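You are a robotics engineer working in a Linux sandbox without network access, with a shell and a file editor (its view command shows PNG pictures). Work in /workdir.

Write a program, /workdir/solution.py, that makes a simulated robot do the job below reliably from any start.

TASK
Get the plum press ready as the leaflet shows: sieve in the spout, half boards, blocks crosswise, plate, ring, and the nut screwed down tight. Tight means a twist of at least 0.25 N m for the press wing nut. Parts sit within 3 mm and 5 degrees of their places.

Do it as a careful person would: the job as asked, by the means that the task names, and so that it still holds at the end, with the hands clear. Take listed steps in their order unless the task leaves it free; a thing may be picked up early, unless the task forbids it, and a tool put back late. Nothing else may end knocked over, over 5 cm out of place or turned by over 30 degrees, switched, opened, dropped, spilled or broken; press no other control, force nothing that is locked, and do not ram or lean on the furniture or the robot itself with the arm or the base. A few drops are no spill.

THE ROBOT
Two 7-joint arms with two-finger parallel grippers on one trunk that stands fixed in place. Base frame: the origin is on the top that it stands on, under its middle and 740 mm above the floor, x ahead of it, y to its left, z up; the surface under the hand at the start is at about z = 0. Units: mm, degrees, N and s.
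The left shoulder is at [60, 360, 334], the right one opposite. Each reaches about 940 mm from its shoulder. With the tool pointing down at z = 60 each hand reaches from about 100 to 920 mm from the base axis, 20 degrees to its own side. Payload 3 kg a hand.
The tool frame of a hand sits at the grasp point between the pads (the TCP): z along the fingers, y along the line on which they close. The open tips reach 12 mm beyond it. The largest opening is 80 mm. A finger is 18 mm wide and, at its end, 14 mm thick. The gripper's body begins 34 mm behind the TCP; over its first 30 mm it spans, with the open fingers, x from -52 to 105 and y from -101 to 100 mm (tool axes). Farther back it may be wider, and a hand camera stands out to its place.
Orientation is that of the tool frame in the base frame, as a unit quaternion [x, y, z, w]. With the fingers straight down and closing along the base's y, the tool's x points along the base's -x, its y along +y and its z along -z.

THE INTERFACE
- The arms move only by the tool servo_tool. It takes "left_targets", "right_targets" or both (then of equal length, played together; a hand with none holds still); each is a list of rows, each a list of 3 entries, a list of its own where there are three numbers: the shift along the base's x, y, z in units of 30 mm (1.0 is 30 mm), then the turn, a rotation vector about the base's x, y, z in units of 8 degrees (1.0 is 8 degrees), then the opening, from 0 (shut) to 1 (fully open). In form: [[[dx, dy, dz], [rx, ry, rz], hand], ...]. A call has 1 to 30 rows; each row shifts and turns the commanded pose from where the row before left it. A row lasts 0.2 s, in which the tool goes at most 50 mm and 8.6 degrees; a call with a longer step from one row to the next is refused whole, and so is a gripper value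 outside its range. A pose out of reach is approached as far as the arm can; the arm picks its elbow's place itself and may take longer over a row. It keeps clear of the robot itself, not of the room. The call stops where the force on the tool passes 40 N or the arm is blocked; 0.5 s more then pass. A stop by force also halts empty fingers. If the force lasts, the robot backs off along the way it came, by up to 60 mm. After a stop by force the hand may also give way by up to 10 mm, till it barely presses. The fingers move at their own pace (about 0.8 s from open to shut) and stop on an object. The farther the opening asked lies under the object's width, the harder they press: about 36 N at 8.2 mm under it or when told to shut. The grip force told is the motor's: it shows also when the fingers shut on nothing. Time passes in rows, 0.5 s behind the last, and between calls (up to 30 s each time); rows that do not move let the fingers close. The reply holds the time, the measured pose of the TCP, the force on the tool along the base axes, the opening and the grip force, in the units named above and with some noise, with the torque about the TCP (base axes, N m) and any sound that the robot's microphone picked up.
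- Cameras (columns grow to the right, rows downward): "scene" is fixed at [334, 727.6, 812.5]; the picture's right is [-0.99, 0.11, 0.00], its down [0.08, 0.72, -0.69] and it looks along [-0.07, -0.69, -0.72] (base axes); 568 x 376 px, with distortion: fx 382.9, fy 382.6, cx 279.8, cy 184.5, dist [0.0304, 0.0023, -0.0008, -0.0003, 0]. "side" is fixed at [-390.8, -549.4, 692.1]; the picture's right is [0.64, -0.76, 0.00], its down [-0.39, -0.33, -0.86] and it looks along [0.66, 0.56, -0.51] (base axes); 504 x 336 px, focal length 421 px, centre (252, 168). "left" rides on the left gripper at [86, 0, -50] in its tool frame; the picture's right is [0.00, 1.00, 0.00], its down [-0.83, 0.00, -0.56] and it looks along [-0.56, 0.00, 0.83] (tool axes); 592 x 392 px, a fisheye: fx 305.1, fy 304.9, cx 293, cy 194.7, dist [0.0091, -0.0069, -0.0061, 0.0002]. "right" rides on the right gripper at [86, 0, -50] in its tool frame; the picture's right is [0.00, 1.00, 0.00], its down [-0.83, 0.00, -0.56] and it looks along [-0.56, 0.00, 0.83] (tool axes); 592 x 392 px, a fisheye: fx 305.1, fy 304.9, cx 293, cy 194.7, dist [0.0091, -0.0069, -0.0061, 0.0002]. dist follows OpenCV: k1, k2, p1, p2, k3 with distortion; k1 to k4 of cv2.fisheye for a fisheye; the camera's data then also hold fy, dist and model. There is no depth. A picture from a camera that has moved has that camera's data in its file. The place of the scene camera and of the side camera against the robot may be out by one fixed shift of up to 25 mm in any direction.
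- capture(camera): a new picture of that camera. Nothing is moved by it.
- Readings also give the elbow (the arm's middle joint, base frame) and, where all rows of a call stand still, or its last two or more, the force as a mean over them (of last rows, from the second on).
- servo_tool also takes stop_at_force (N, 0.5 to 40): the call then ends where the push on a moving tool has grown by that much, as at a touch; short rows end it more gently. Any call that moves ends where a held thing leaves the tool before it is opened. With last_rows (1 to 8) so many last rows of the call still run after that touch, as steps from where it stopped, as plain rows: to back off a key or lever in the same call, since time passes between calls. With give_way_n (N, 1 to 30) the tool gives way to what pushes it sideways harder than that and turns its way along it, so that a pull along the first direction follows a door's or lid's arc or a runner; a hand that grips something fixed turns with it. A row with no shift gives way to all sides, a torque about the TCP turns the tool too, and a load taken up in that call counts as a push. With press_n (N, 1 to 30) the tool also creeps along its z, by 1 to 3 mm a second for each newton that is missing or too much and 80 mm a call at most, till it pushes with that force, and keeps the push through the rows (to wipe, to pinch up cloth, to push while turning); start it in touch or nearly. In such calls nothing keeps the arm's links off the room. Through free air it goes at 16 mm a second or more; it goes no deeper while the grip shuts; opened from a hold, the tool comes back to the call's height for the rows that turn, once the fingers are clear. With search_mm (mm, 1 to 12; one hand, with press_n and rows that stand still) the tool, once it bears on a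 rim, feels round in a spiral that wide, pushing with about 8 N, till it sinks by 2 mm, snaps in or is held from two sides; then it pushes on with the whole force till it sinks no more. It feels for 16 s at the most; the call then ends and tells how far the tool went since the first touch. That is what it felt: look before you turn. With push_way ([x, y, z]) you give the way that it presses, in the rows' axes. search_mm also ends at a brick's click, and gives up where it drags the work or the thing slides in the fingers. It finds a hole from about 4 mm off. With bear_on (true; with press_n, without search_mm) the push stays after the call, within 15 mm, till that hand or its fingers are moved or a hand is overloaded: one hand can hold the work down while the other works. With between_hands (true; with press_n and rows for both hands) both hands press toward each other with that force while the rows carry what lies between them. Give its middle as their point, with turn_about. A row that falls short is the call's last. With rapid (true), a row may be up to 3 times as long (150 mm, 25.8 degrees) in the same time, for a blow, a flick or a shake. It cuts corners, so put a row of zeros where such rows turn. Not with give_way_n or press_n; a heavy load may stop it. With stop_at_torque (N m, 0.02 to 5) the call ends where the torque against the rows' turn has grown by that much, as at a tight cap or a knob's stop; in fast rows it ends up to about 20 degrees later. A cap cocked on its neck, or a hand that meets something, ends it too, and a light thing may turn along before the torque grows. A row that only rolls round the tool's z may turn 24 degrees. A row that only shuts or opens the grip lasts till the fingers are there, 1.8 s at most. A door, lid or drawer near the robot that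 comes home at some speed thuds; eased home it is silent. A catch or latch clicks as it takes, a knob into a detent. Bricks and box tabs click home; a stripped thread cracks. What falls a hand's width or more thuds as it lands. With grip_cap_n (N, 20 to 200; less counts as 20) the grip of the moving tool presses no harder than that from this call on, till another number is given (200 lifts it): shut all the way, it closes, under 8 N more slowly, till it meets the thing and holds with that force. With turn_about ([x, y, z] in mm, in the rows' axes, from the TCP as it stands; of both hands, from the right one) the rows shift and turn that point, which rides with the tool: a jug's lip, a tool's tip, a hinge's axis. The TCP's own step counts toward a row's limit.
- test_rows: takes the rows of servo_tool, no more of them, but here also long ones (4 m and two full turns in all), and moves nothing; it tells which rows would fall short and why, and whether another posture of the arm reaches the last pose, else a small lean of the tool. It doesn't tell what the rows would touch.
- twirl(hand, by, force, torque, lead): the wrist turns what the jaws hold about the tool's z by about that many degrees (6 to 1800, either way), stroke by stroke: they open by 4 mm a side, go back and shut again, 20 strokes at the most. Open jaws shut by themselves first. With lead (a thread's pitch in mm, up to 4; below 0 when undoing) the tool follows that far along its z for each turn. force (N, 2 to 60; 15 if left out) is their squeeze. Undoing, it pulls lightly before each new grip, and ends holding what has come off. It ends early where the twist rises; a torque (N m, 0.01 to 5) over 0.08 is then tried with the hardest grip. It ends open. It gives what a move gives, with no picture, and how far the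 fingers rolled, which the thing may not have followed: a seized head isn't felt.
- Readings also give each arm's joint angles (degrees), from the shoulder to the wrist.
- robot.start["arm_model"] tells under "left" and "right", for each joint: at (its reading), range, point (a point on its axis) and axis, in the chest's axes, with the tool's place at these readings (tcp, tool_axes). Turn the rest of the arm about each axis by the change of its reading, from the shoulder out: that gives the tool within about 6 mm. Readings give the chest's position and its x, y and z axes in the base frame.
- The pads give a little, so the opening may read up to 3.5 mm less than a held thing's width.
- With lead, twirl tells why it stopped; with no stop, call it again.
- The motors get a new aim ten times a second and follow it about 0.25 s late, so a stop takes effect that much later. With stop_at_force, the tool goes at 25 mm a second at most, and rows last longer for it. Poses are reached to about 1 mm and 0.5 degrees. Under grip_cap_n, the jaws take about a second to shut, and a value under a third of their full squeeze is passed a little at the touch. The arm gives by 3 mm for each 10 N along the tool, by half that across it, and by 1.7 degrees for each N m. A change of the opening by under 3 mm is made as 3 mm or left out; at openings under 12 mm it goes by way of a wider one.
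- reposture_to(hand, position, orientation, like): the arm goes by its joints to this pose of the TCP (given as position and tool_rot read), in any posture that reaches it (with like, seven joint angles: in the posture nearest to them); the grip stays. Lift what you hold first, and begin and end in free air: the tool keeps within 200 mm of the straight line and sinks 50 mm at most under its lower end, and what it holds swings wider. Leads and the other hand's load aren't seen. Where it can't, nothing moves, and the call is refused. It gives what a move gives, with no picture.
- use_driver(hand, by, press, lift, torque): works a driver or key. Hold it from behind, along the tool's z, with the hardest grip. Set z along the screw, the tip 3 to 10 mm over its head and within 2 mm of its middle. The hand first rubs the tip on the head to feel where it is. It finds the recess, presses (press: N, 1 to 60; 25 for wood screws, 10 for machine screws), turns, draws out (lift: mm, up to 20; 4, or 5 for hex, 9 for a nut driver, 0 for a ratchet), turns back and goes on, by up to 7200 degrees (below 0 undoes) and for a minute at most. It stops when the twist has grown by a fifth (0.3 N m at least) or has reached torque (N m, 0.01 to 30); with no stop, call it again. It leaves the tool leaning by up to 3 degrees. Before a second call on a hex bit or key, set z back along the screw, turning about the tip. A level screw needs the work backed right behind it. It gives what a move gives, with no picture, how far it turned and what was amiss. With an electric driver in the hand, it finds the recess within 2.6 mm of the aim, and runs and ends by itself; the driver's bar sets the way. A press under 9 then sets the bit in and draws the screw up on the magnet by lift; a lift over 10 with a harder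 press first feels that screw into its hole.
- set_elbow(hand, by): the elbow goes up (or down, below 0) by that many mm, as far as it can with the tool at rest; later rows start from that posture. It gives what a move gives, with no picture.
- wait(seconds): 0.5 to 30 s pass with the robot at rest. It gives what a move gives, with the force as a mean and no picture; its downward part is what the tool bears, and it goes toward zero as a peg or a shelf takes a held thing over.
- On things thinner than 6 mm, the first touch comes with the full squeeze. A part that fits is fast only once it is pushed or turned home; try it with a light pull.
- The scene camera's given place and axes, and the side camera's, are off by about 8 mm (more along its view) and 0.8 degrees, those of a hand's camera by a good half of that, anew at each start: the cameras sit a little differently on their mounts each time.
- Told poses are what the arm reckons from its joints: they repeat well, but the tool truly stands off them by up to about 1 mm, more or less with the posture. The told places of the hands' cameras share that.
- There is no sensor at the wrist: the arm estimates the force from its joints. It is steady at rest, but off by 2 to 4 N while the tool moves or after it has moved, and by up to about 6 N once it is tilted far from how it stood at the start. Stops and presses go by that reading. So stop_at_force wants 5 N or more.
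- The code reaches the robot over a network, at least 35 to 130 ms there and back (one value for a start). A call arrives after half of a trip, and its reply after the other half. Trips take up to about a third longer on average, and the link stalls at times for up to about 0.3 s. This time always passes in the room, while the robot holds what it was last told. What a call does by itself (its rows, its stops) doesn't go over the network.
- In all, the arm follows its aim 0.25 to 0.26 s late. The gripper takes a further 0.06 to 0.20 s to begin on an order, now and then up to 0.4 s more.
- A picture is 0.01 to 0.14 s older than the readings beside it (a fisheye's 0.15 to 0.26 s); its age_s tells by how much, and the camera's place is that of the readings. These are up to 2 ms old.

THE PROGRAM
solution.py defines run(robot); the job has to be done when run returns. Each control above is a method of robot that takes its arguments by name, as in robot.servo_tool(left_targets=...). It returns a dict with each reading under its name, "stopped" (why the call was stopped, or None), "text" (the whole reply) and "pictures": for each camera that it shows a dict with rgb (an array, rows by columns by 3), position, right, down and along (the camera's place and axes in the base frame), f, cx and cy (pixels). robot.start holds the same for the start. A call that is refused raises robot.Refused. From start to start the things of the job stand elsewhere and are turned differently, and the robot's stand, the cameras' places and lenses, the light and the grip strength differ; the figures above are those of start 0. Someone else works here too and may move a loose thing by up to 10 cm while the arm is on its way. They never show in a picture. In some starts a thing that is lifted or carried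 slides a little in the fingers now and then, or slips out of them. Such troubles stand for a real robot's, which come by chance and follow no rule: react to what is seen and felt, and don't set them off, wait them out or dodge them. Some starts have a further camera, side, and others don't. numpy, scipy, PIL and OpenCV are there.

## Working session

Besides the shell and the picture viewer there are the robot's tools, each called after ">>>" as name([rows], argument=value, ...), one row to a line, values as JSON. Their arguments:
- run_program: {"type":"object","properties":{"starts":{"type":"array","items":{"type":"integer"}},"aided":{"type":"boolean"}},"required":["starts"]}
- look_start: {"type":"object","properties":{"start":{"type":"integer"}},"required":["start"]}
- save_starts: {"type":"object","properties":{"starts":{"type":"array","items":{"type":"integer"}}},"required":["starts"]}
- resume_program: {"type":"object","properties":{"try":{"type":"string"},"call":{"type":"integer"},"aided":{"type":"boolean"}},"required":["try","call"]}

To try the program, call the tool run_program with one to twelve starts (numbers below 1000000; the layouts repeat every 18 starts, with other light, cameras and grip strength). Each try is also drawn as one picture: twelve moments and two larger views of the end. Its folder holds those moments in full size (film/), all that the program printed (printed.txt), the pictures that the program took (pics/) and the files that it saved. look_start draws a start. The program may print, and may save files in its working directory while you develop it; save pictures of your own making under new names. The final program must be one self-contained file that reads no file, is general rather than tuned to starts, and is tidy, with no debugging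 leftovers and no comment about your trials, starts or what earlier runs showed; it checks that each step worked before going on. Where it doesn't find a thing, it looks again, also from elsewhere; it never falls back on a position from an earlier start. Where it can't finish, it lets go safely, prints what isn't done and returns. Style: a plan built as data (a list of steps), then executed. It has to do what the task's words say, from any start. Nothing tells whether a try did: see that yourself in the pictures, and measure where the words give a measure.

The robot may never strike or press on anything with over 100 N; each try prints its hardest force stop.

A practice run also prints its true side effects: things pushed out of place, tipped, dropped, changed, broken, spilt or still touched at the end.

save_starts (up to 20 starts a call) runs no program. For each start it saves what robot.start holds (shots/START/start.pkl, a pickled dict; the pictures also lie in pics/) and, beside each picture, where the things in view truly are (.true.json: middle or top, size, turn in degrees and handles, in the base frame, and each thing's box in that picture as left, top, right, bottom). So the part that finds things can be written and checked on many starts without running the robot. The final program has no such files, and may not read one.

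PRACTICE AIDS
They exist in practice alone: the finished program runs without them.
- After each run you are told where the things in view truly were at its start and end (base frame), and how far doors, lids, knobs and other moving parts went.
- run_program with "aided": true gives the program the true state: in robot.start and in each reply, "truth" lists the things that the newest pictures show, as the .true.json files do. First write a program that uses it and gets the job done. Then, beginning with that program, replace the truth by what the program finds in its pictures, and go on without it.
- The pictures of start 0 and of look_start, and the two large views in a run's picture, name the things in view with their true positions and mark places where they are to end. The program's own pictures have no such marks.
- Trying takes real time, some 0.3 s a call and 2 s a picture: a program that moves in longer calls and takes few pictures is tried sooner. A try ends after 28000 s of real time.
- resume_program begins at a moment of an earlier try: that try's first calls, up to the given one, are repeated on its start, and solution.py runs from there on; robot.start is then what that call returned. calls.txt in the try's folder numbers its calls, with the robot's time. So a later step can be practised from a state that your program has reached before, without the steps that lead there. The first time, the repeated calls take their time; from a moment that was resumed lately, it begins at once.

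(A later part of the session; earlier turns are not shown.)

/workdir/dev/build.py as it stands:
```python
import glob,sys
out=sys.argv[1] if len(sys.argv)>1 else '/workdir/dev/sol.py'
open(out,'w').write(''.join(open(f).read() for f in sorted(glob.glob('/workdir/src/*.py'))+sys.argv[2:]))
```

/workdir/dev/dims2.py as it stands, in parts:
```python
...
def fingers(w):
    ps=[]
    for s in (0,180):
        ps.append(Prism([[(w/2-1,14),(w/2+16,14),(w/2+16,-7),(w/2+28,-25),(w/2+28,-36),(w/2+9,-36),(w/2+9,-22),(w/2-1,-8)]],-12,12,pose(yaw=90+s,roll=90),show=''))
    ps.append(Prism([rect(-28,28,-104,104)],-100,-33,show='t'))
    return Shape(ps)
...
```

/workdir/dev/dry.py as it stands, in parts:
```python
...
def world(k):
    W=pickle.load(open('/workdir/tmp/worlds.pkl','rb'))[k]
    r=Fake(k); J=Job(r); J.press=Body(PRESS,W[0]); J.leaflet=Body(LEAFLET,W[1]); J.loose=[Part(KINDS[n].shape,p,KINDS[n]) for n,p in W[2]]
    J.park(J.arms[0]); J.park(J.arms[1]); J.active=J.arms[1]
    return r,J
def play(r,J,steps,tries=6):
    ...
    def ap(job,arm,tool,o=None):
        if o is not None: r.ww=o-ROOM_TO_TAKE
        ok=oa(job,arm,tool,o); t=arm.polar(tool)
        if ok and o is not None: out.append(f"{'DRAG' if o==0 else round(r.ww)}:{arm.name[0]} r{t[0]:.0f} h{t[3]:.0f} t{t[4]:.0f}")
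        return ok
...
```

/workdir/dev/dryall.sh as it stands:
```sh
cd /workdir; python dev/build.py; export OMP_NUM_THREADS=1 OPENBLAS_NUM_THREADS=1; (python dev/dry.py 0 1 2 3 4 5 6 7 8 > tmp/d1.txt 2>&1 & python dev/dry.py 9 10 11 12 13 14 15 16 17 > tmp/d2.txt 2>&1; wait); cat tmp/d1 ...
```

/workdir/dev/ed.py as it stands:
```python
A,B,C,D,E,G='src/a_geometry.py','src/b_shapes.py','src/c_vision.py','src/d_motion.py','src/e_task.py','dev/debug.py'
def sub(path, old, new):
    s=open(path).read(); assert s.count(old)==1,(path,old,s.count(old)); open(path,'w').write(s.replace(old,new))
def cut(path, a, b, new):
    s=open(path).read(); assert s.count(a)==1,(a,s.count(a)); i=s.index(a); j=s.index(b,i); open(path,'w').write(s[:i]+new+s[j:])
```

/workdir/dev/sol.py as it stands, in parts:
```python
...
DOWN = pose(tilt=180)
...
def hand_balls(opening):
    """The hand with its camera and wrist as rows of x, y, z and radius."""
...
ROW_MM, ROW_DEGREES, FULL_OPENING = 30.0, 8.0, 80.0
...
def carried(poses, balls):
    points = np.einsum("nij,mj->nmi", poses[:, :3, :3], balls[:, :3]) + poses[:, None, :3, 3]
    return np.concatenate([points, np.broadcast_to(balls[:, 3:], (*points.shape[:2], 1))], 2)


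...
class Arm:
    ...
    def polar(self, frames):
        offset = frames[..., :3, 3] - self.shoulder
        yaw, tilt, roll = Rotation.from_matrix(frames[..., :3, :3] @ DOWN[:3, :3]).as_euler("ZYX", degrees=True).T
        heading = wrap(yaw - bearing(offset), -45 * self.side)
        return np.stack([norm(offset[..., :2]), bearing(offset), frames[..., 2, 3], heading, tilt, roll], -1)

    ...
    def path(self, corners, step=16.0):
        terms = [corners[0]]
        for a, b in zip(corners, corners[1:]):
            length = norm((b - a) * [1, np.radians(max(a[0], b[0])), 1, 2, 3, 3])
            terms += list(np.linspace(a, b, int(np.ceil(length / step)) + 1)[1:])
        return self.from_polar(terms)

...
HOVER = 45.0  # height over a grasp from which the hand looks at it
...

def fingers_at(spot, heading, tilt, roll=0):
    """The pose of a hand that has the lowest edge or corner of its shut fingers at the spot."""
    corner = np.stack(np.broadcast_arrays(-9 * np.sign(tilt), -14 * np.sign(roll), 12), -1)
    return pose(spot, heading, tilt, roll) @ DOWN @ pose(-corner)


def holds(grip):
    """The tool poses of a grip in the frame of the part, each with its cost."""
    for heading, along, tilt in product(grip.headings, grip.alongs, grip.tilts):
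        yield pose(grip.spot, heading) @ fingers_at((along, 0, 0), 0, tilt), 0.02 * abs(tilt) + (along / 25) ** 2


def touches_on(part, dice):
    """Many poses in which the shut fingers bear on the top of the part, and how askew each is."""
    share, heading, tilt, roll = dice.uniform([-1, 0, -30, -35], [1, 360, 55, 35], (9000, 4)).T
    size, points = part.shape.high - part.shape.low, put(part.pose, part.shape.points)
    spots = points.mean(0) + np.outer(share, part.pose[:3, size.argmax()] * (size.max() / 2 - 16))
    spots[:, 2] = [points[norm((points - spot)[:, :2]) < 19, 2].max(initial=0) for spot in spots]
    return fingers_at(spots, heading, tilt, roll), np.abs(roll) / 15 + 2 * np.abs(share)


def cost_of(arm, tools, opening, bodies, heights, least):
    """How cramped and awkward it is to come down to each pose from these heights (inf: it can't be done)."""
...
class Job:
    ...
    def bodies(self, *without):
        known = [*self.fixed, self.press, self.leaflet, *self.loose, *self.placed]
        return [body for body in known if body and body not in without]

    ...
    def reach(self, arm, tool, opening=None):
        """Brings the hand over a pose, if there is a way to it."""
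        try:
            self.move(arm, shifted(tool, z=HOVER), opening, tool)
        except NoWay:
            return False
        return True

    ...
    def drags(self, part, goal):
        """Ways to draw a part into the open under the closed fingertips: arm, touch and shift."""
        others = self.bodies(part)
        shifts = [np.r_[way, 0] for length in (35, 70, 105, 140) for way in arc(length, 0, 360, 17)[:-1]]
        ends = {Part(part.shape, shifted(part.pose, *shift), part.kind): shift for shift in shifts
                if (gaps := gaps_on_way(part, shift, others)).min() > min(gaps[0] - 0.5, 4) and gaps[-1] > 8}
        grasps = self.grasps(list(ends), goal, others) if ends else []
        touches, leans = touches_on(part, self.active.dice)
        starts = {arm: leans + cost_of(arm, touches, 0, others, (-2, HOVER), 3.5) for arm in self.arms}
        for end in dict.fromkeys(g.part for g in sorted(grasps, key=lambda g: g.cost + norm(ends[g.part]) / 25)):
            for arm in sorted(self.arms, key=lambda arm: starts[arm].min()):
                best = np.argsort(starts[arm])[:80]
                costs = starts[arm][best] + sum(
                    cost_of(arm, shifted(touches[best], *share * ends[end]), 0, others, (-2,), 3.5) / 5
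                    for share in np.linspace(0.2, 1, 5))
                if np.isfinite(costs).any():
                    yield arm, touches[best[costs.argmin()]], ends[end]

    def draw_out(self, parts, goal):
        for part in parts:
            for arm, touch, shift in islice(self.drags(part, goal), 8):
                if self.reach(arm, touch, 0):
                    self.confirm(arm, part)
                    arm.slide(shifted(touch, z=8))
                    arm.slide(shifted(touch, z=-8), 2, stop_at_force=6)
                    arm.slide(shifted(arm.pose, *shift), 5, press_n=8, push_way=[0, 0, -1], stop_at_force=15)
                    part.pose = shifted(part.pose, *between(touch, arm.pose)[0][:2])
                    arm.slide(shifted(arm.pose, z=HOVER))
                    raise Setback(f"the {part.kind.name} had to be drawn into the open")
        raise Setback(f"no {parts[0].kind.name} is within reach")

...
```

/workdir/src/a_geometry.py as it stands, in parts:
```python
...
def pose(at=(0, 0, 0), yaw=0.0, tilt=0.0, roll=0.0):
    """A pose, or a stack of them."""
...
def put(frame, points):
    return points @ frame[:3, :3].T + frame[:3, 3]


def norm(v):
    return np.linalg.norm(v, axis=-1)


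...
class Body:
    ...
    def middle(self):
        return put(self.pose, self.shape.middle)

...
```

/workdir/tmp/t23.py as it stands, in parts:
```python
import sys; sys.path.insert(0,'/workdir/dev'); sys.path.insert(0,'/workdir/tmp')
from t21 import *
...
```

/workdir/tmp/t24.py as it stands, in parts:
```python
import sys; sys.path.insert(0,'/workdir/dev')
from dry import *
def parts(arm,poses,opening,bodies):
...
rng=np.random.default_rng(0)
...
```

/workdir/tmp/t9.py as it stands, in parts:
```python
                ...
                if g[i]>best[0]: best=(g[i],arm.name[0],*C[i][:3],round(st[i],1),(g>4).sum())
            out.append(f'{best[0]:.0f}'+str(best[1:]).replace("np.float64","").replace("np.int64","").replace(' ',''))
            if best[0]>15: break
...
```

```bash
cd /workdir && cat > tmp/t26.py <<'E'
import sys; sys.path.insert(0,'/workdir/dev'); sys.path.insert(0,'/workdir/tmp')
from t24 import *
r,J=world(14); part=min((p for p in J.loose if p.kind.name=='block'),key=lambda p:norm(p.middle[:2]-(192,248)))
J.loose=[part]; others=J.bodies(part); arm=J.arms[int(sys.argv[1])]
X=rng.uniform([-42,-8,0,-35,-42],[42,8,360,58,42],(40000,5))
spots=put(part.pose,np.c_[X[:,:2],np.where(abs(X[:,0])<18,22,19)])
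T=fingers_at(spots,*X[:,2:].T)
R=[np.concatenate(a) for a in zip(*[parts(arm,T[i:i+500],0,others) for i in range(0,len(T),500)])]
terms,q,miss,gh,gw,own,spare=R
low=np.concatenate([(carried(T[i:i+500],hand_balls(0))[...,2]-hand_balls(0)[:,3]).min(1) for i in range(0,len(T),500)])
C=dict(hand=gh>3.5,wrist=gw>3.5,own=own>0,ik=(miss<1),spare=spare>.5,low=low>5.5)
print(arm.name,'all',np.all(list(C.values()),0).sum(),{k:int(np.all([v for j,v in C.items() if j!=k],0).sum()) for k in C})
ok=np.flatnonzero(np.all([v for j,v in C.items() if j not in('spare',)],0)); m=np.min([gh,gw+5,own+3,low],0)
for i in ok[np.argsort(-m[ok])][:12]: print(X[i,:2].round(),terms[i,3:].round(),[int(a[i]) for a in (gh,gw,own,low,spare)],q[i].round())
E
export OMP_NUM_THREADS=1 OPENBLAS_NUM_THREADS=1; (python tmp/t26.py 0 > tmp/d1.txt 2>&1 & python tmp/t26.py 1 > tmp/d2.txt 2>&1; wait); cat tmp/d1.txt tmp/d2.txt
```

```text
left all 5 {'hand': 3709, 'wrist': 10, 'own': 209, 'ik': 5, 'spare': 27, 'low': 17}
[35.  4.] [-168.  -30.   -8.] [11, 9, 10, 19, 0] [ -57.   32.   70.  174.  -61.   50. -129.]
[31. -3.] [-161.  -26.  -23.] [8, 16, 12, 19, 0] [ -38.   19.   68.  174.  -51.   45. -121.]
[42. -1.] [-157.  -32.  -27.] [7, 28, 11, 16, 0] [  23.    8.   22.  174.  -20.   41. -140.]
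[38.  7.] [-153.  -18.  -31.] [8, 3, 4, 11, 0] [-36.  28.  72. 174. -64.  55. -97.]
[26. -2.] [-170.  -24.  -19.] [7, 4, 12, 19, 0] [ -52.   33.   74.  174.  -70.   56. -115.]
[29. -2.] [-150.  -16.  -34.] [7, 13, 12, 7, 0] [ -20.   14.   62.  174.  -48.   45. -103.]
[36. -6.] [-164.  -23.  -31.] [7, 10, 6, 11, 0] [ -24.   16.   63.  174.  -52.   47. -114.]
[12. -0.] [-35.   8. -31.] [6, 9, 4, 16, 0] [122.  22. -75. 174.  63.  49. -93.]
[23. -1.] [-169.  -27.  -21.] [6, 21, 21, 19, 0] [ -25.   12.   61.  174.  -43.   41. -131.]
[ 4. -2.] [-29.  10. -36.] [10, 26, 6, 6, 0] [  9.   5.  18. 174.  32.  37. -70.]
[28.  7.] [-177.  -30.   -2.] [6, 11, 18, 19, 0] [ -54.   28.   69.  174.  -58.   45. -140.]
[-4. -6.] [-16.  18. -33.] [8, 28, 3, 10, 1] [  9.   6.  18. 172.  32.  38. -55.]
right all 11 {'hand': 1136, 'wrist': 93, 'own': 606, 'ik': 11, 'spare': 11, 'low': 19}
[-4. -6.] [105. -24.  30.] [8, 9, 5, 15, 35] [  55.   64.   30.   67.  -14.   90. -107.]
[41.  7.] [ 18. -35.   2.] [12, 5, 3, 15, 16] [ 53.  46.  25. 125. -13. -17. -22.]
[21.  5.] [-89.  14.  33.] [8, 9, 2, 8, 15] [ 49.  46.  28. 125.  -5. -17.  82.]
[-15.   1.] [ 77.  24. -36.] [7, 51, 2, 6, 55] [ 87.  38. -10. 114. -96.  23.  10.]
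[13.  4.] [ 27. -16. -31.] [5, 37, 2, 15, 43] [ 94.  40. -19. 114. -78.  11.  57.]
[-12.   5.] [108. -25.  32.] [4, 9, 3, 12, 35] [  55.   63.   29.   69.  -15.   92. -109.]
[15. -6.] [ 72.  12. -35.] [6, 43, 1, 7, 42] [ 94.  41. -20. 111. -90.  10.  16.]
[13.  6.] [ 29. -17. -32.] [3, 54, 3, 12, 41] [ 99.  40. -23. 113. -83.   9.  63.]
[7. 3.] [ 26. -11. -30.] [8, 45, 0, 17, 51] [ 86.  38.  -9. 113. -71.  18.  46.]
[36.  5.] [ 80.   3. -34.] [3, 6, 0, 8, 13] [110.  49. -37. 120. -42. -20. -26.]
[9. 8.] [ 24. -11. -24.] [7, 42, 0, 22, 49] [ 82.  38.  -5. 115. -62.  16.  36.]
```

```bash
cd /workdir && cat > tmp/t27.py <<'E'
import sys; sys.path.insert(0,'/workdir/dev'); sys.path.insert(0,'/workdir/tmp')
from t24 import *
for k,name,xy in [((1,'block',(169,235)),(7,'block',(187,255)),(14,'block',(192,248)),(11,'board',(178,-275)))[int(a)] for a in sys.argv[1:]]:
  r,J=world(k); part=min((p for p in J.loose if p.kind.name==name),key=lambda p:norm(p.middle[:2]-xy))
  J.loose=[part]; others=J.bodies(part)
  for op in (0,80):
    share, heading, tilt, roll = rng.uniform([-1, 0, -30, -35 if op==0 else -45], [1, 360, 55, 35 if op==0 else 45], (9000, 4)).T
    size, points = part.shape.high - part.shape.low, put(part.pose, part.shape.points)
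    spots = points.mean(0) + np.outer(share, part.pose[:3, size.argmax()] * (size.max() / 2 - 16))
    spots[:, 2] = [points[norm((points - spot)[:, :2]) < 19, 2].max(initial=0) for spot in spots]
    corner = np.stack(np.broadcast_arrays(-9 * np.sign(tilt), -(14+op/2) * np.sign(roll), 12), -1)
    T=pose(spots, heading, tilt, roll) @ DOWN @ pose(-corner)
    for arm in J.arms:
        c=cost_of(arm,T,op,others,(-2,HOVER),3.5); o=np.argsort(c)[:3]
        print(k,op,arm.name,np.isfinite(c).sum(),[(round(c[i],1),round(share[i],1),arm.polar(T[i])[3:].round().tolist()) for i in o if np.isfinite(c[i])])
E
export OMP_NUM_THREADS=1 OPENBLAS_NUM_THREADS=1; (python tmp/t27.py 0 1 > tmp/d1.txt 2>&1 & python tmp/t27.py 2 3 > tmp/d2.txt 2>&1; wait); cat tmp/d1.txt tmp/d2.txt | sed 's/np.float64//g'
```

```text
1 0 left 4 [((6.0), (-0.9), [19.0, 32.0, 33.0]), ((6.2), (-0.8), [36.0, 29.0, 30.0]), ((9.8), (-0.5), [-3.0, 36.0, 22.0])]
1 0 right 52 [((6.8), (-0.9), [14.0, -24.0, -32.0]), ((7.1), (-0.4), [19.0, -18.0, -31.0]), ((7.5), (-0.2), [19.0, -28.0, -34.0])]
1 80 left 10 [((5.9), (-0.9), [-13.0, 49.0, -6.0]), ((6.1), (-1.0), [31.0, 34.0, 42.0]), ((6.2), (-0.9), [32.0, 33.0, 41.0])]
1 80 right 101 [((3.9), (-0.4), [26.0, -17.0, -44.0]), ((3.9), (-0.6), [21.0, -21.0, -43.0]), ((4.3), (-1.0), [42.0, -22.0, 18.0])]
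7 0 left 2 [((6.1), (1.0), [-2.0, 28.0, -34.0]), ((13.4), (-0.7), [8.0, 33.0, 26.0])]
7 0 right 14 [((6.4), (0.9), [104.0, -23.0, 34.0]), ((6.6), (0.7), [93.0, -14.0, 30.0]), ((8.4), (0.4), [103.0, -20.0, 28.0])]
7 80 left 7 [((7.8), (0.6), [-15.0, 17.0, -43.0]), ((7.9), (0.6), [-14.0, 17.0, -43.0]), ((8.1), (-0.9), [26.0, 22.0, 43.0])]
7 80 right 37 [((5.3), (-1.0), [32.0, -25.0, 20.0]), ((6.5), (-0.6), [23.0, -27.0, 16.0]), ((7.4), (-0.4), [27.0, -27.0, 10.0])]
14 0 left 0 []
14 0 right 1 [((13.3), (-0.9), [-73.0, 11.0, -33.0])]
14 80 left 0 []
14 80 right 11 [((9.2), (0.7), [26.0, -29.0, 11.0]), ((9.9), (0.4), [19.0, -25.0, 9.0]), ((13.4), (-0.2), [75.0, 11.0, -42.0])]
11 0 left 1 [((12.0), (0.7), [-27.0, -22.0, 34.0])]
11 0 right 8 [((6.6), (-0.6), [23.0, 39.0, 35.0]), ((7.5), (-0.8), [3.0, 48.0, 21.0]), ((7.5), (-0.8), [-36.0, 52.0, 18.0])]
11 80 left 21 [((5.7), (0.7), [-21.0, -25.0, 44.0]), ((6.3), (0.9), [-14.0, -18.0, 41.0]), ((6.6), (-0.9), [-83.0, -28.0, -40.0])]
11 80 right 11 [((4.9), (-0.8), [20.0, 50.0, -2.0]), ((5.3), (-0.8), [-44.0, 54.0, -38.0]), ((6.0), (-1.0), [21.0, 46.0, -6.0])]
```

```bash
cd /workdir && python - <<'E'
exec(open('dev/ed.py').read())
cut(E,"def fingers_at(","def holds(",'''def fingers_at(spot, heading, tilt, roll=0):
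    """The pose of a hand that has the lowest edge of its fingers at the spot;
    with a roll, the lowest corner of its wide open fingers."""
    corner = np.stack(np.broadcast_arrays(-9 * np.sign(tilt), -(FULL_OPENING / 2 + 14) * np.sign(roll), 12), -1)
    return pose(spot, heading, tilt, roll) @ DOWN @ pose(-corner)


''')
sub(E,"in which the shut fingers bear on the top","in which a finger of the open hand bears on the top")
sub(E,"[-1, 0, -30, -35], [1, 360, 55, 35], (9000, 4)","[-1, 0, -33, -42], [1, 360, 55, 42], (12000, 4)")
sub(E,"np.abs(roll) / 15 + 2 * np.abs(share)","np.abs(np.abs(roll) - 10) / 30 + 2 * np.abs(share)")
sub(E,"cost_of(arm, touches, 0, others","cost_of(arm, touches, FULL_OPENING, others")
sub(E,"*share * ends[end]), 0, others","*share * ends[end]), FULL_OPENING, others")
sub(E,"self.reach(arm, touch, 0)","self.reach(arm, touch, FULL_OPENING)")
sub(E,"under the closed fingertips","under a fingertip")
sub('dev/dry.py',"'DRAG' if o==0","'DRAG' if o==80")
E
python dev/build.py; export OMP_NUM_THREADS=1 OPENBLAS_NUM_THREADS=1; (python dev/dry.py 1 7 16 > tmp/d1.txt 2>&1 & python dev/dry.py 11 14 17 > tmp/d2.txt 2>&1; wait); cat tmp/d1.txt tmp/d2.txt | cut -c1-200
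```

```text
1 OK 393 131 44r 38r 38r !!board 14r 24l 24l 24l 24l DRAGr 24r !!block 24r DRAGl 24l 36r 34r 58l
7 OK 364 110 44r 38r 14r 24l 24l 24l 24r !!block 24r DRAGl 24l DRAGl 24l 36r 34r 58r
16 OK 390 71 44r 14l 38l !!board 38l 24l 24l 24l 24l 24l !!block 24l 24l 36r 34r 58r
11 OK 351 88 44r 38r DRAGr 14r 24l 24l 24l 24l 24l DRAGr 24l 36r 34r 58r
14 OK 399 227 44r 38r 38r 24l 24l 24l 24l 24r !!block 24r !!no block is within reach !!no block is within reach !!no block is within reach DRAGr DRAGr 24r 36r 34r 58l
17 OK 333 60 44r 38r 14r 24l 24l 24l 24l 24l DRAGr 24l 36r 34r 58r
```

```bash
cd /workdir && ls && wc -l src/* dev/*
```

```text
dev
pics
runs
shots
solution.py
src
start0
tmp
   219 src/a_geometry.py
   109 src/b_shapes.py
   230 src/c_vision.py
   258 src/d_motion.py
   484 src/e_task.py
    40 dev/base.py
     3 dev/build.py
    45 dev/cam.py
    98 dev/debug.py
    39 dev/dims.py
    57 dev/dims2.py
    49 dev/dry.py
     1 dev/dryall.sh
     5 dev/ed.py
   110 dev/edge.py
    32 dev/ex1.py
    31 dev/ex2.py
    36 dev/ex3.py
    17 dev/ex4.py
    17 dev/ex5.py
    17 dev/exp_drag.py
    26 dev/exp_probe.py
    25 dev/exp_tight.py
    30 dev/kin.py
     5 dev/logs.py
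    14 dev/mont.py
    26 dev/pic.py
     1 dev/press_tab.py
     9 dev/resume.py
    14 dev/shove.py
  1300 dev/sol.py
    16 dev/v1.py
     6 dev/v2.py
    20 dev/v3.py
  3389 total
```

```bash
cd /workdir && cat src/a_geometry.py src/b_shapes.py
```

```text
"""Gets the plum press ready: sieve, half boards, crossed blocks, plate, ring and a tight nut.

Everything is found with the hand cameras, by fitting the edges of solid models to the pictures.
The same models keep the hands clear of things.  Units: mm, degrees, N.  Poses are 4x4 matrices.
"""
from collections import Counter
from dataclasses import dataclass
from functools import lru_cache
from itertools import islice, product

import cv2
import numpy as np
from scipy.spatial.transform import Rotation

# ---------------------------------------------------------------- geometry


def pose(at=(0, 0, 0), yaw=0.0, tilt=0.0, roll=0.0):
    """A pose, or a stack of them."""
    angles = np.stack(np.broadcast_arrays(yaw, tilt, roll), -1)
    frame = np.zeros((*np.broadcast_shapes(angles.shape[:-1], np.shape(at)[:-1]), 4, 4))
    frame[..., :3, :3] = Rotation.from_euler("ZYX", angles, degrees=True).as_matrix()
    frame[..., :3, 3], frame[..., 3, 3] = at, 1
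    return frame


def twist(six):
    """The pose given by a shift and a rotation vector."""
    frame = np.eye(4)
    frame[:3, :3] = Rotation.from_rotvec(six[3:], degrees=True).as_matrix()
    frame[:3, 3] = six[:3]
    return frame


def between(a, b):
    """Shift and rotation vector, in the base's axes, that lead from pose a to pose b."""
    turn = Rotation.from_matrix(b[:3, :3] @ a[:3, :3].T).as_rotvec(degrees=True)
    return b[:3, 3] - a[:3, 3], turn


def shifted(frame, x=0.0, y=0.0, z=0.0):
    return pose((x, y, z)) @ frame


def put(frame, points):
    return points @ frame[:3, :3].T + frame[:3, 3]


def norm(v):
    return np.linalg.norm(v, axis=-1)


def unit(v):
    return v / (norm(v)[..., None] + 1e-12)


def bearing(v):
    return np.degrees(np.arctan2(v[..., 1], v[..., 0]))


def wrap(angle, middle=0.0):
    return (angle - middle + 180) % 360 - 180 + middle


def arc(radius, start, end, count):
    a = np.radians(np.linspace(start, end, count))
    return radius * np.c_[np.cos(a), np.sin(a)]


def rect(x0, x1, y0, y1, yaw=0.0):
    return np.array([[x0, y0], [x1, y0], [x1, y1], [x0, y1]]) @ pose(yaw=yaw)[:2, :2].T


inv = np.linalg.inv
UP = np.array([0.0, 0.0, 1.0])
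FAR = 60.0  # gaps wider than this are all alike


class Prism:
    """Closed outlines drawn out along z.  `show` names the edges that can be seen:
    t(op), b(ottom), u(pright)."""

    def __init__(self, loops, bottom, top, frame=None, show="tbu"):
        self.loops = [np.array(loop, float) for loop in loops]
        self.bottom, self.top, self.show = bottom, top, show
        self.frame = np.eye(4) if frame is None else frame
        self.back = inv(self.frame)
        self.corners = np.vstack(self.loops)
        self.sides = np.vstack([np.roll(loop, -1, 0) - loop for loop in self.loops])
        self.low = np.r_[self.corners.min(0), bottom]
        self.high = np.r_[self.corners.max(0), top]

    def crossings(self, start, way):
        """For rays in the plane: how far along each side is met, and whether it is met."""
        wx, wy = self.corners[:, 0] - start[:, :1], self.corners[:, 1] - start[:, 1:2]
        ex, ey = self.sides.T
        det = way[:, :1] * ey - way[:, 1:2] * ex + 1e-15
        on_side = (wx * way[:, 1:2] - wy * way[:, :1]) / det
        return (wx * ey - wy * ex) / det, (on_side >= 0) & (on_side < 1)

    def hides(self, points, eye):
        points = put(self.back, points)
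        way = put(self.back, eye) - points + 1e-7
        a, b = (self.low - points) / way, (self.high - points) / way
        enter = np.maximum(np.minimum(a, b).max(1) - 1e-6, 0)
        leave = np.minimum(np.maximum(a, b).min(1) + 1e-6, 1)
        hidden = leave > enter
        along, met = self.crossings(points[hidden], way[hidden])
        met &= along > enter[hidden, None]
        hidden[hidden] = (met.sum(1) % 2 == 1) | (met & (along < leave[hidden, None])).any(1)
        return hidden

    def flat_distance(self, xy):
        w = xy[:, None] - self.corners
        share = np.clip((w * self.sides).sum(2) / (self.sides ** 2).sum(1), 0, 1)
        along, met = self.crossings(xy, np.array([[0.8, 0.6001]]))
        inside = (met & (along > 0)).sum(1) % 2
        return norm(w - share[..., None] * self.sides).min(1) * (1 - 2 * inside)

    def distance(self, points, exact_within):
        """Signed distance; that of the bounding box where this is large anyway."""
        points = put(self.back, points)
        beyond = np.maximum(self.low - points, points - self.high)
        gap = norm(np.maximum(beyond, 0))
        near = gap < exact_within
        both = np.c_[self.flat_distance(points[near, :2]), beyond[near, 2]]
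        gap[near] = norm(np.maximum(both, 0)) + np.minimum(both.max(1), 0)
        return gap

    def edges(self, step):
        """Points on the edges: place, direction and the normals of the two faces."""
        def spread(length):
            count = max(1, round(length / step))
            return (np.arange(count) + 0.5) / count

        rows = []
        for loop in self.loops:
            sides = np.roll(loop, -1, 0) - loop
            way = np.c_[unit(sides), np.zeros(len(loop))]
            out = np.cross(way, UP)
            for i, corner in enumerate(loop):
                for mark, z, face in (("t", self.top, UP), ("b", self.bottom, -UP)):
                    if mark in self.show:
                        rows += [[[*(corner + s * sides[i]), z], way[i], out[i], face]
                                 for s in spread(norm(sides[i]))]
                if "u" in self.show and np.cross(way[i - 1], way[i])[2] > 0:
                    rows += [[[*corner, self.bottom + s * (self.top - self.bottom)], UP, out[i - 1], out[i]]
                             for s in spread(self.top - self.bottom)]
        rows = np.array(rows, float).reshape(-1, 4, 3) @ self.frame[:3, :3].T
        rows[:, 0] += self.frame[:3, 3]
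        return rows


class Tube(Prism):
    def __init__(self, radius, bore, bottom, top, at=(0, 0), show="tbu"):
        count = int(24 + 0.6 * radius)
        loops = [arc(radius, 0, 360, count)[:-1]] + [arc(bore, 360, 0, count)[:-1]] * (bore > 0)
        super().__init__(loops, bottom, top, pose((*at, 0)), show)
        self.radius, self.bore = radius, bore or -FAR

    def flat_distance(self, xy):
        return np.maximum(norm(xy) - self.radius, self.bore - norm(xy))


class Shape:
    """A solid made of prisms, with the points of its outer edges."""

    def __init__(self, prisms, step=3.0):
        self.prisms = prisms
        rows = np.vstack([prism.edges(step) for prism in prisms])
        rounded = (rows[:, 2] * rows[:, 3]).sum(1) > 0.9
        keep = np.ones(len(rows), bool)
        for a, b in ((1, 1), (1, -1), (-1, 1)):
            beside = rows[:, 0] + 0.3 * (a * rows[:, 2] + b * rows[:, 3])
            keep &= (self.distance(beside) > 0) | (rounded & (a != b))
        self.points, self.ways, self.face_a, self.face_b = rows[keep].transpose(1, 0, 2)
        self.rounded = rounded[keep]
        self.outline = np.c_[self.points, np.zeros(keep.sum())][::2]  # as balls of no size
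        hull = np.vstack([put(p.frame, np.array(list(product(*zip(p.low, p.high))))) for p in prisms])
        self.low, self.high = hull.min(0), hull.max(0)
        self.middle = (self.low + self.high) / 2

    def distance(self, points, exact_within=FAR):
        return np.min([prism.distance(points, exact_within) for prism in self.prisms], 0)

    def hides(self, points, eye):
        return np.any([prism.hides(points, eye) for prism in self.prisms], 0)

    def visible(self, eye):
        """Indices of the edge points that show from the eye."""
        to_eye = unit(eye - self.points)
        a, b = (to_eye * self.face_a).sum(1), (to_eye * self.face_b).sum(1)
        facing = np.where(self.rounded, a * b < 0, np.maximum(a, b) > 0)
        index = np.flatnonzero(facing & (np.abs((to_eye * self.ways).sum(1)) < 0.93))
        return index[~self.hides((self.points + 0.3 * (self.face_a + self.face_b))[index], eye)]


@dataclass(eq=False)
class Body:
    shape: Shape
    pose: np.ndarray

    @property
    def middle(self):
        return put(self.pose, self.shape.middle)

    def hides(self, points, eye):
        back = inv(self.pose)
        return self.shape.hides(put(back, points), put(back, eye))

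    def distance(self, points, radius=0.0):
        """The gaps between balls of this radius and the body; the wider ones are told short."""
        points = put(inv(self.pose), points)
        gap = norm(np.maximum(np.maximum(self.shape.low - points, points - self.shape.high), 0))
        near = gap < FAR + radius
        gap[near] = self.shape.distance(points[near], 30 + np.broadcast_to(radius, len(points))[near])
        return gap - radius


# ---------------------------------------------------------------- the things

SPOUT, SPOUT_TOP, RIM, PLUMS, SPINDLE_TOP = -116.8, 102.0, 174.3, 164.0, 280.6

STAVES = Prism([rect(62, 70.8, -7.15, 7.15, 90 + k * 360 / 22) for k in range(22)], 160, RIM, show="t")
PRESS = Shape([  # the spindle is the z axis, the spout lies toward -x
    STAVES,
    Tube(72.5, 62, 90, RIM - 8, show=""),
    Tube(62, 0, 90, PLUMS, show=""),
    Prism([rect(52, 62, -1.5, 1.5, yaw) for yaw in (90, -90)], PLUMS, RIM, show=""),
    Tube(95.6, 90.5, 80, SPOUT_TOP, show="t"),
    Tube(91, 0, 78, 90, show=""),
    Tube(24, 19.2, 65, SPOUT_TOP, (SPOUT, 0), "tu"),
    Tube(34, 0, 0, 52, (SPOUT, 0), ""),
    Tube(7, 0, PLUMS, SPINDLE_TOP - 3, show="u"),
    Tube(5, 0, SPINDLE_TOP - 3, SPINDLE_TOP, show="t"),
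    *[Prism([[(78, 80), (78, 60), (98, 12), (98, 0), (129, 0), (129, 16), (116, 20), (96, 80)]],
            -15, 15, pose(yaw=yaw, roll=90), "") for yaw in (0, 120, -120)],
])
LEAFLET = Shape([Prism([[(0, 0), (193, 0), (134, 265)]], -210, 210, pose(roll=90))], 12)
MAST = Shape([
    Tube(47, 0, 0, 115),
    Prism([rect(-80, 65, -30, 30)], 85, 115),
    Prism([rect(-20, 20, -20, 20)], 0, 800, pose((-10, 0, 100), tilt=-10)),
], 30)
ARM_FOOT = Shape([Tube(72, 0, 0, 420), Prism([rect(-150, 40, -98, 98)], 0, 20)], 30)

SIEVE = Shape([Tube(22, 14, 18, 29), Tube(15, 0, 0, 18, show="")], 2)
BOARD = Shape([
    Prism([np.vstack([arc(60, -87.1, 87.1, 40), arc(9, 70.5, -70.5, 7)])], 0, 14),
    Prism([rect(30, 43, -18, 18)], 14, 28),
])
BLOCK = Shape([Prism([[(-52, 0), (52, 0), (52, 22), (46, 22), (46, 17), (18, 17), (18, 22),
                       (-18, 22), (-18, 17), (-46, 17), (-46, 22), (-52, 22)]], -12, 12, pose(roll=90))])
PLATE = Shape([Tube(45, 8, 0, 7), Tube(18, 8, 7, 21)])
RING = Shape([Tube(17, 8.5, 0, 9)], 2)
NUT = Shape([Tube(15, 7.5, 0, 24), Prism([rect(13.5, 29, -4.75, 4.75, 90 * k) for k in range(4)], 8, 23)], 2)


@dataclass(frozen=True)
class Grip:
    """A way to take a part, in its frame: the jaws close across one of the `headings` at `spot`,
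    where the lowest corner of the fingers comes to lie, or `along` further toward the heading."""
    spot: tuple
    width: float
    headings: tuple = (0,)
    alongs: tuple = (0,)
    tilts: tuple = (0, 10, 20, 30, 38, 45, 52, -15, -30)


@dataclass(frozen=True)
class Kind:
    name: str
    shape: Shape
    colour: str
    count: int
    period: int  # the turn about its own z after which it looks the same; 0 if it is round
    grips: tuple


KINDS = {kind.name: kind for kind in (
    Kind("sieve", SIEVE, "warm", 1, 0, (Grip((0, 0, 19.5), 44),)),
    Kind("board", BOARD, "warm", 2, 360, (Grip((36.5, 0, 16), 14, (90, -90), (0, 4, 8, 13)),
                                          Grip((36.5, 0, 16), 38, (0, 180)))),
    Kind("block", BLOCK, "warm", 6, 180, (Grip((0, 0, 8), 24, (0,), (0, 14, 22.5, 27, 35, 42)),)),
    Kind("plate", PLATE, "red", 1, 0, (Grip((0, 0, 8.5), 36),)),
    Kind("ring", RING, "warm", 1, 0, (Grip((0, 0, 1.5), 34, tilts=(0, 10, 20, 30, 40, -15)),)),
    Kind("nut", NUT, "dark", 1, 90, (Grip((0, 0, 5), 58),)),
)}


@dataclass(eq=False)
class Part(Body):
    kind: Kind
    fit: float = 0.0


# The gripper, in its tool frame.
DOWN = pose(tilt=180)
CAMERA = pose((86, 0, -50), yaw=90, roll=-34.24)


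@lru_cache(maxsize=None)
def gripper(opening):
    w = opening / 2
    finger = [(w, 12), (w, -7), (w + 10, -22), (w + 10, -35), (w + 26, -35), (w + 26, -24), (w + 14, -6), (w + 14, 12)]
    return Shape([
        *[Prism([finger], -9, 9, pose(yaw=yaw, roll=90)) for yaw in (90, -90)],
        Prism([[(-19, -34), (-26, -100), (26, -100), (19, -34)]], -101, 101, pose(roll=90)),
    ], 4)


@lru_cache(maxsize=None)
def hand_balls(opening):
    """The hand with its camera and wrist as rows of x, y, z and radius."""
    def line(a, b, radius, count):
        return np.c_[np.linspace(a, b, count), np.full(count, radius)]

    fittings = Shape([Prism([rect(-52, -20, -18, 18)], -79, -44),
                      Prism([rect(-12.5, 12.5, -12.5, 12.5)], -29, -4, CAMERA)], 6)
    points = np.vstack([gripper(opening).points, fittings.points])
    return np.vstack([
        np.c_[points, np.zeros(len(points))],
        line((0, -82, -53), (0, 82, -53), 19, 15), line((0, -76, -80), (0, 76, -80), 25, 11),
        line((0, -70, -118), (0, 70, -118), 32, 8), line((0, 0, -150), (0, 0, -230), 48, 4),
        line((-36, 0, -60), (-36, 0, -64), 16, 2), line((20, 0, -66), (95, 0, -64), 10, 9),
    ])
```

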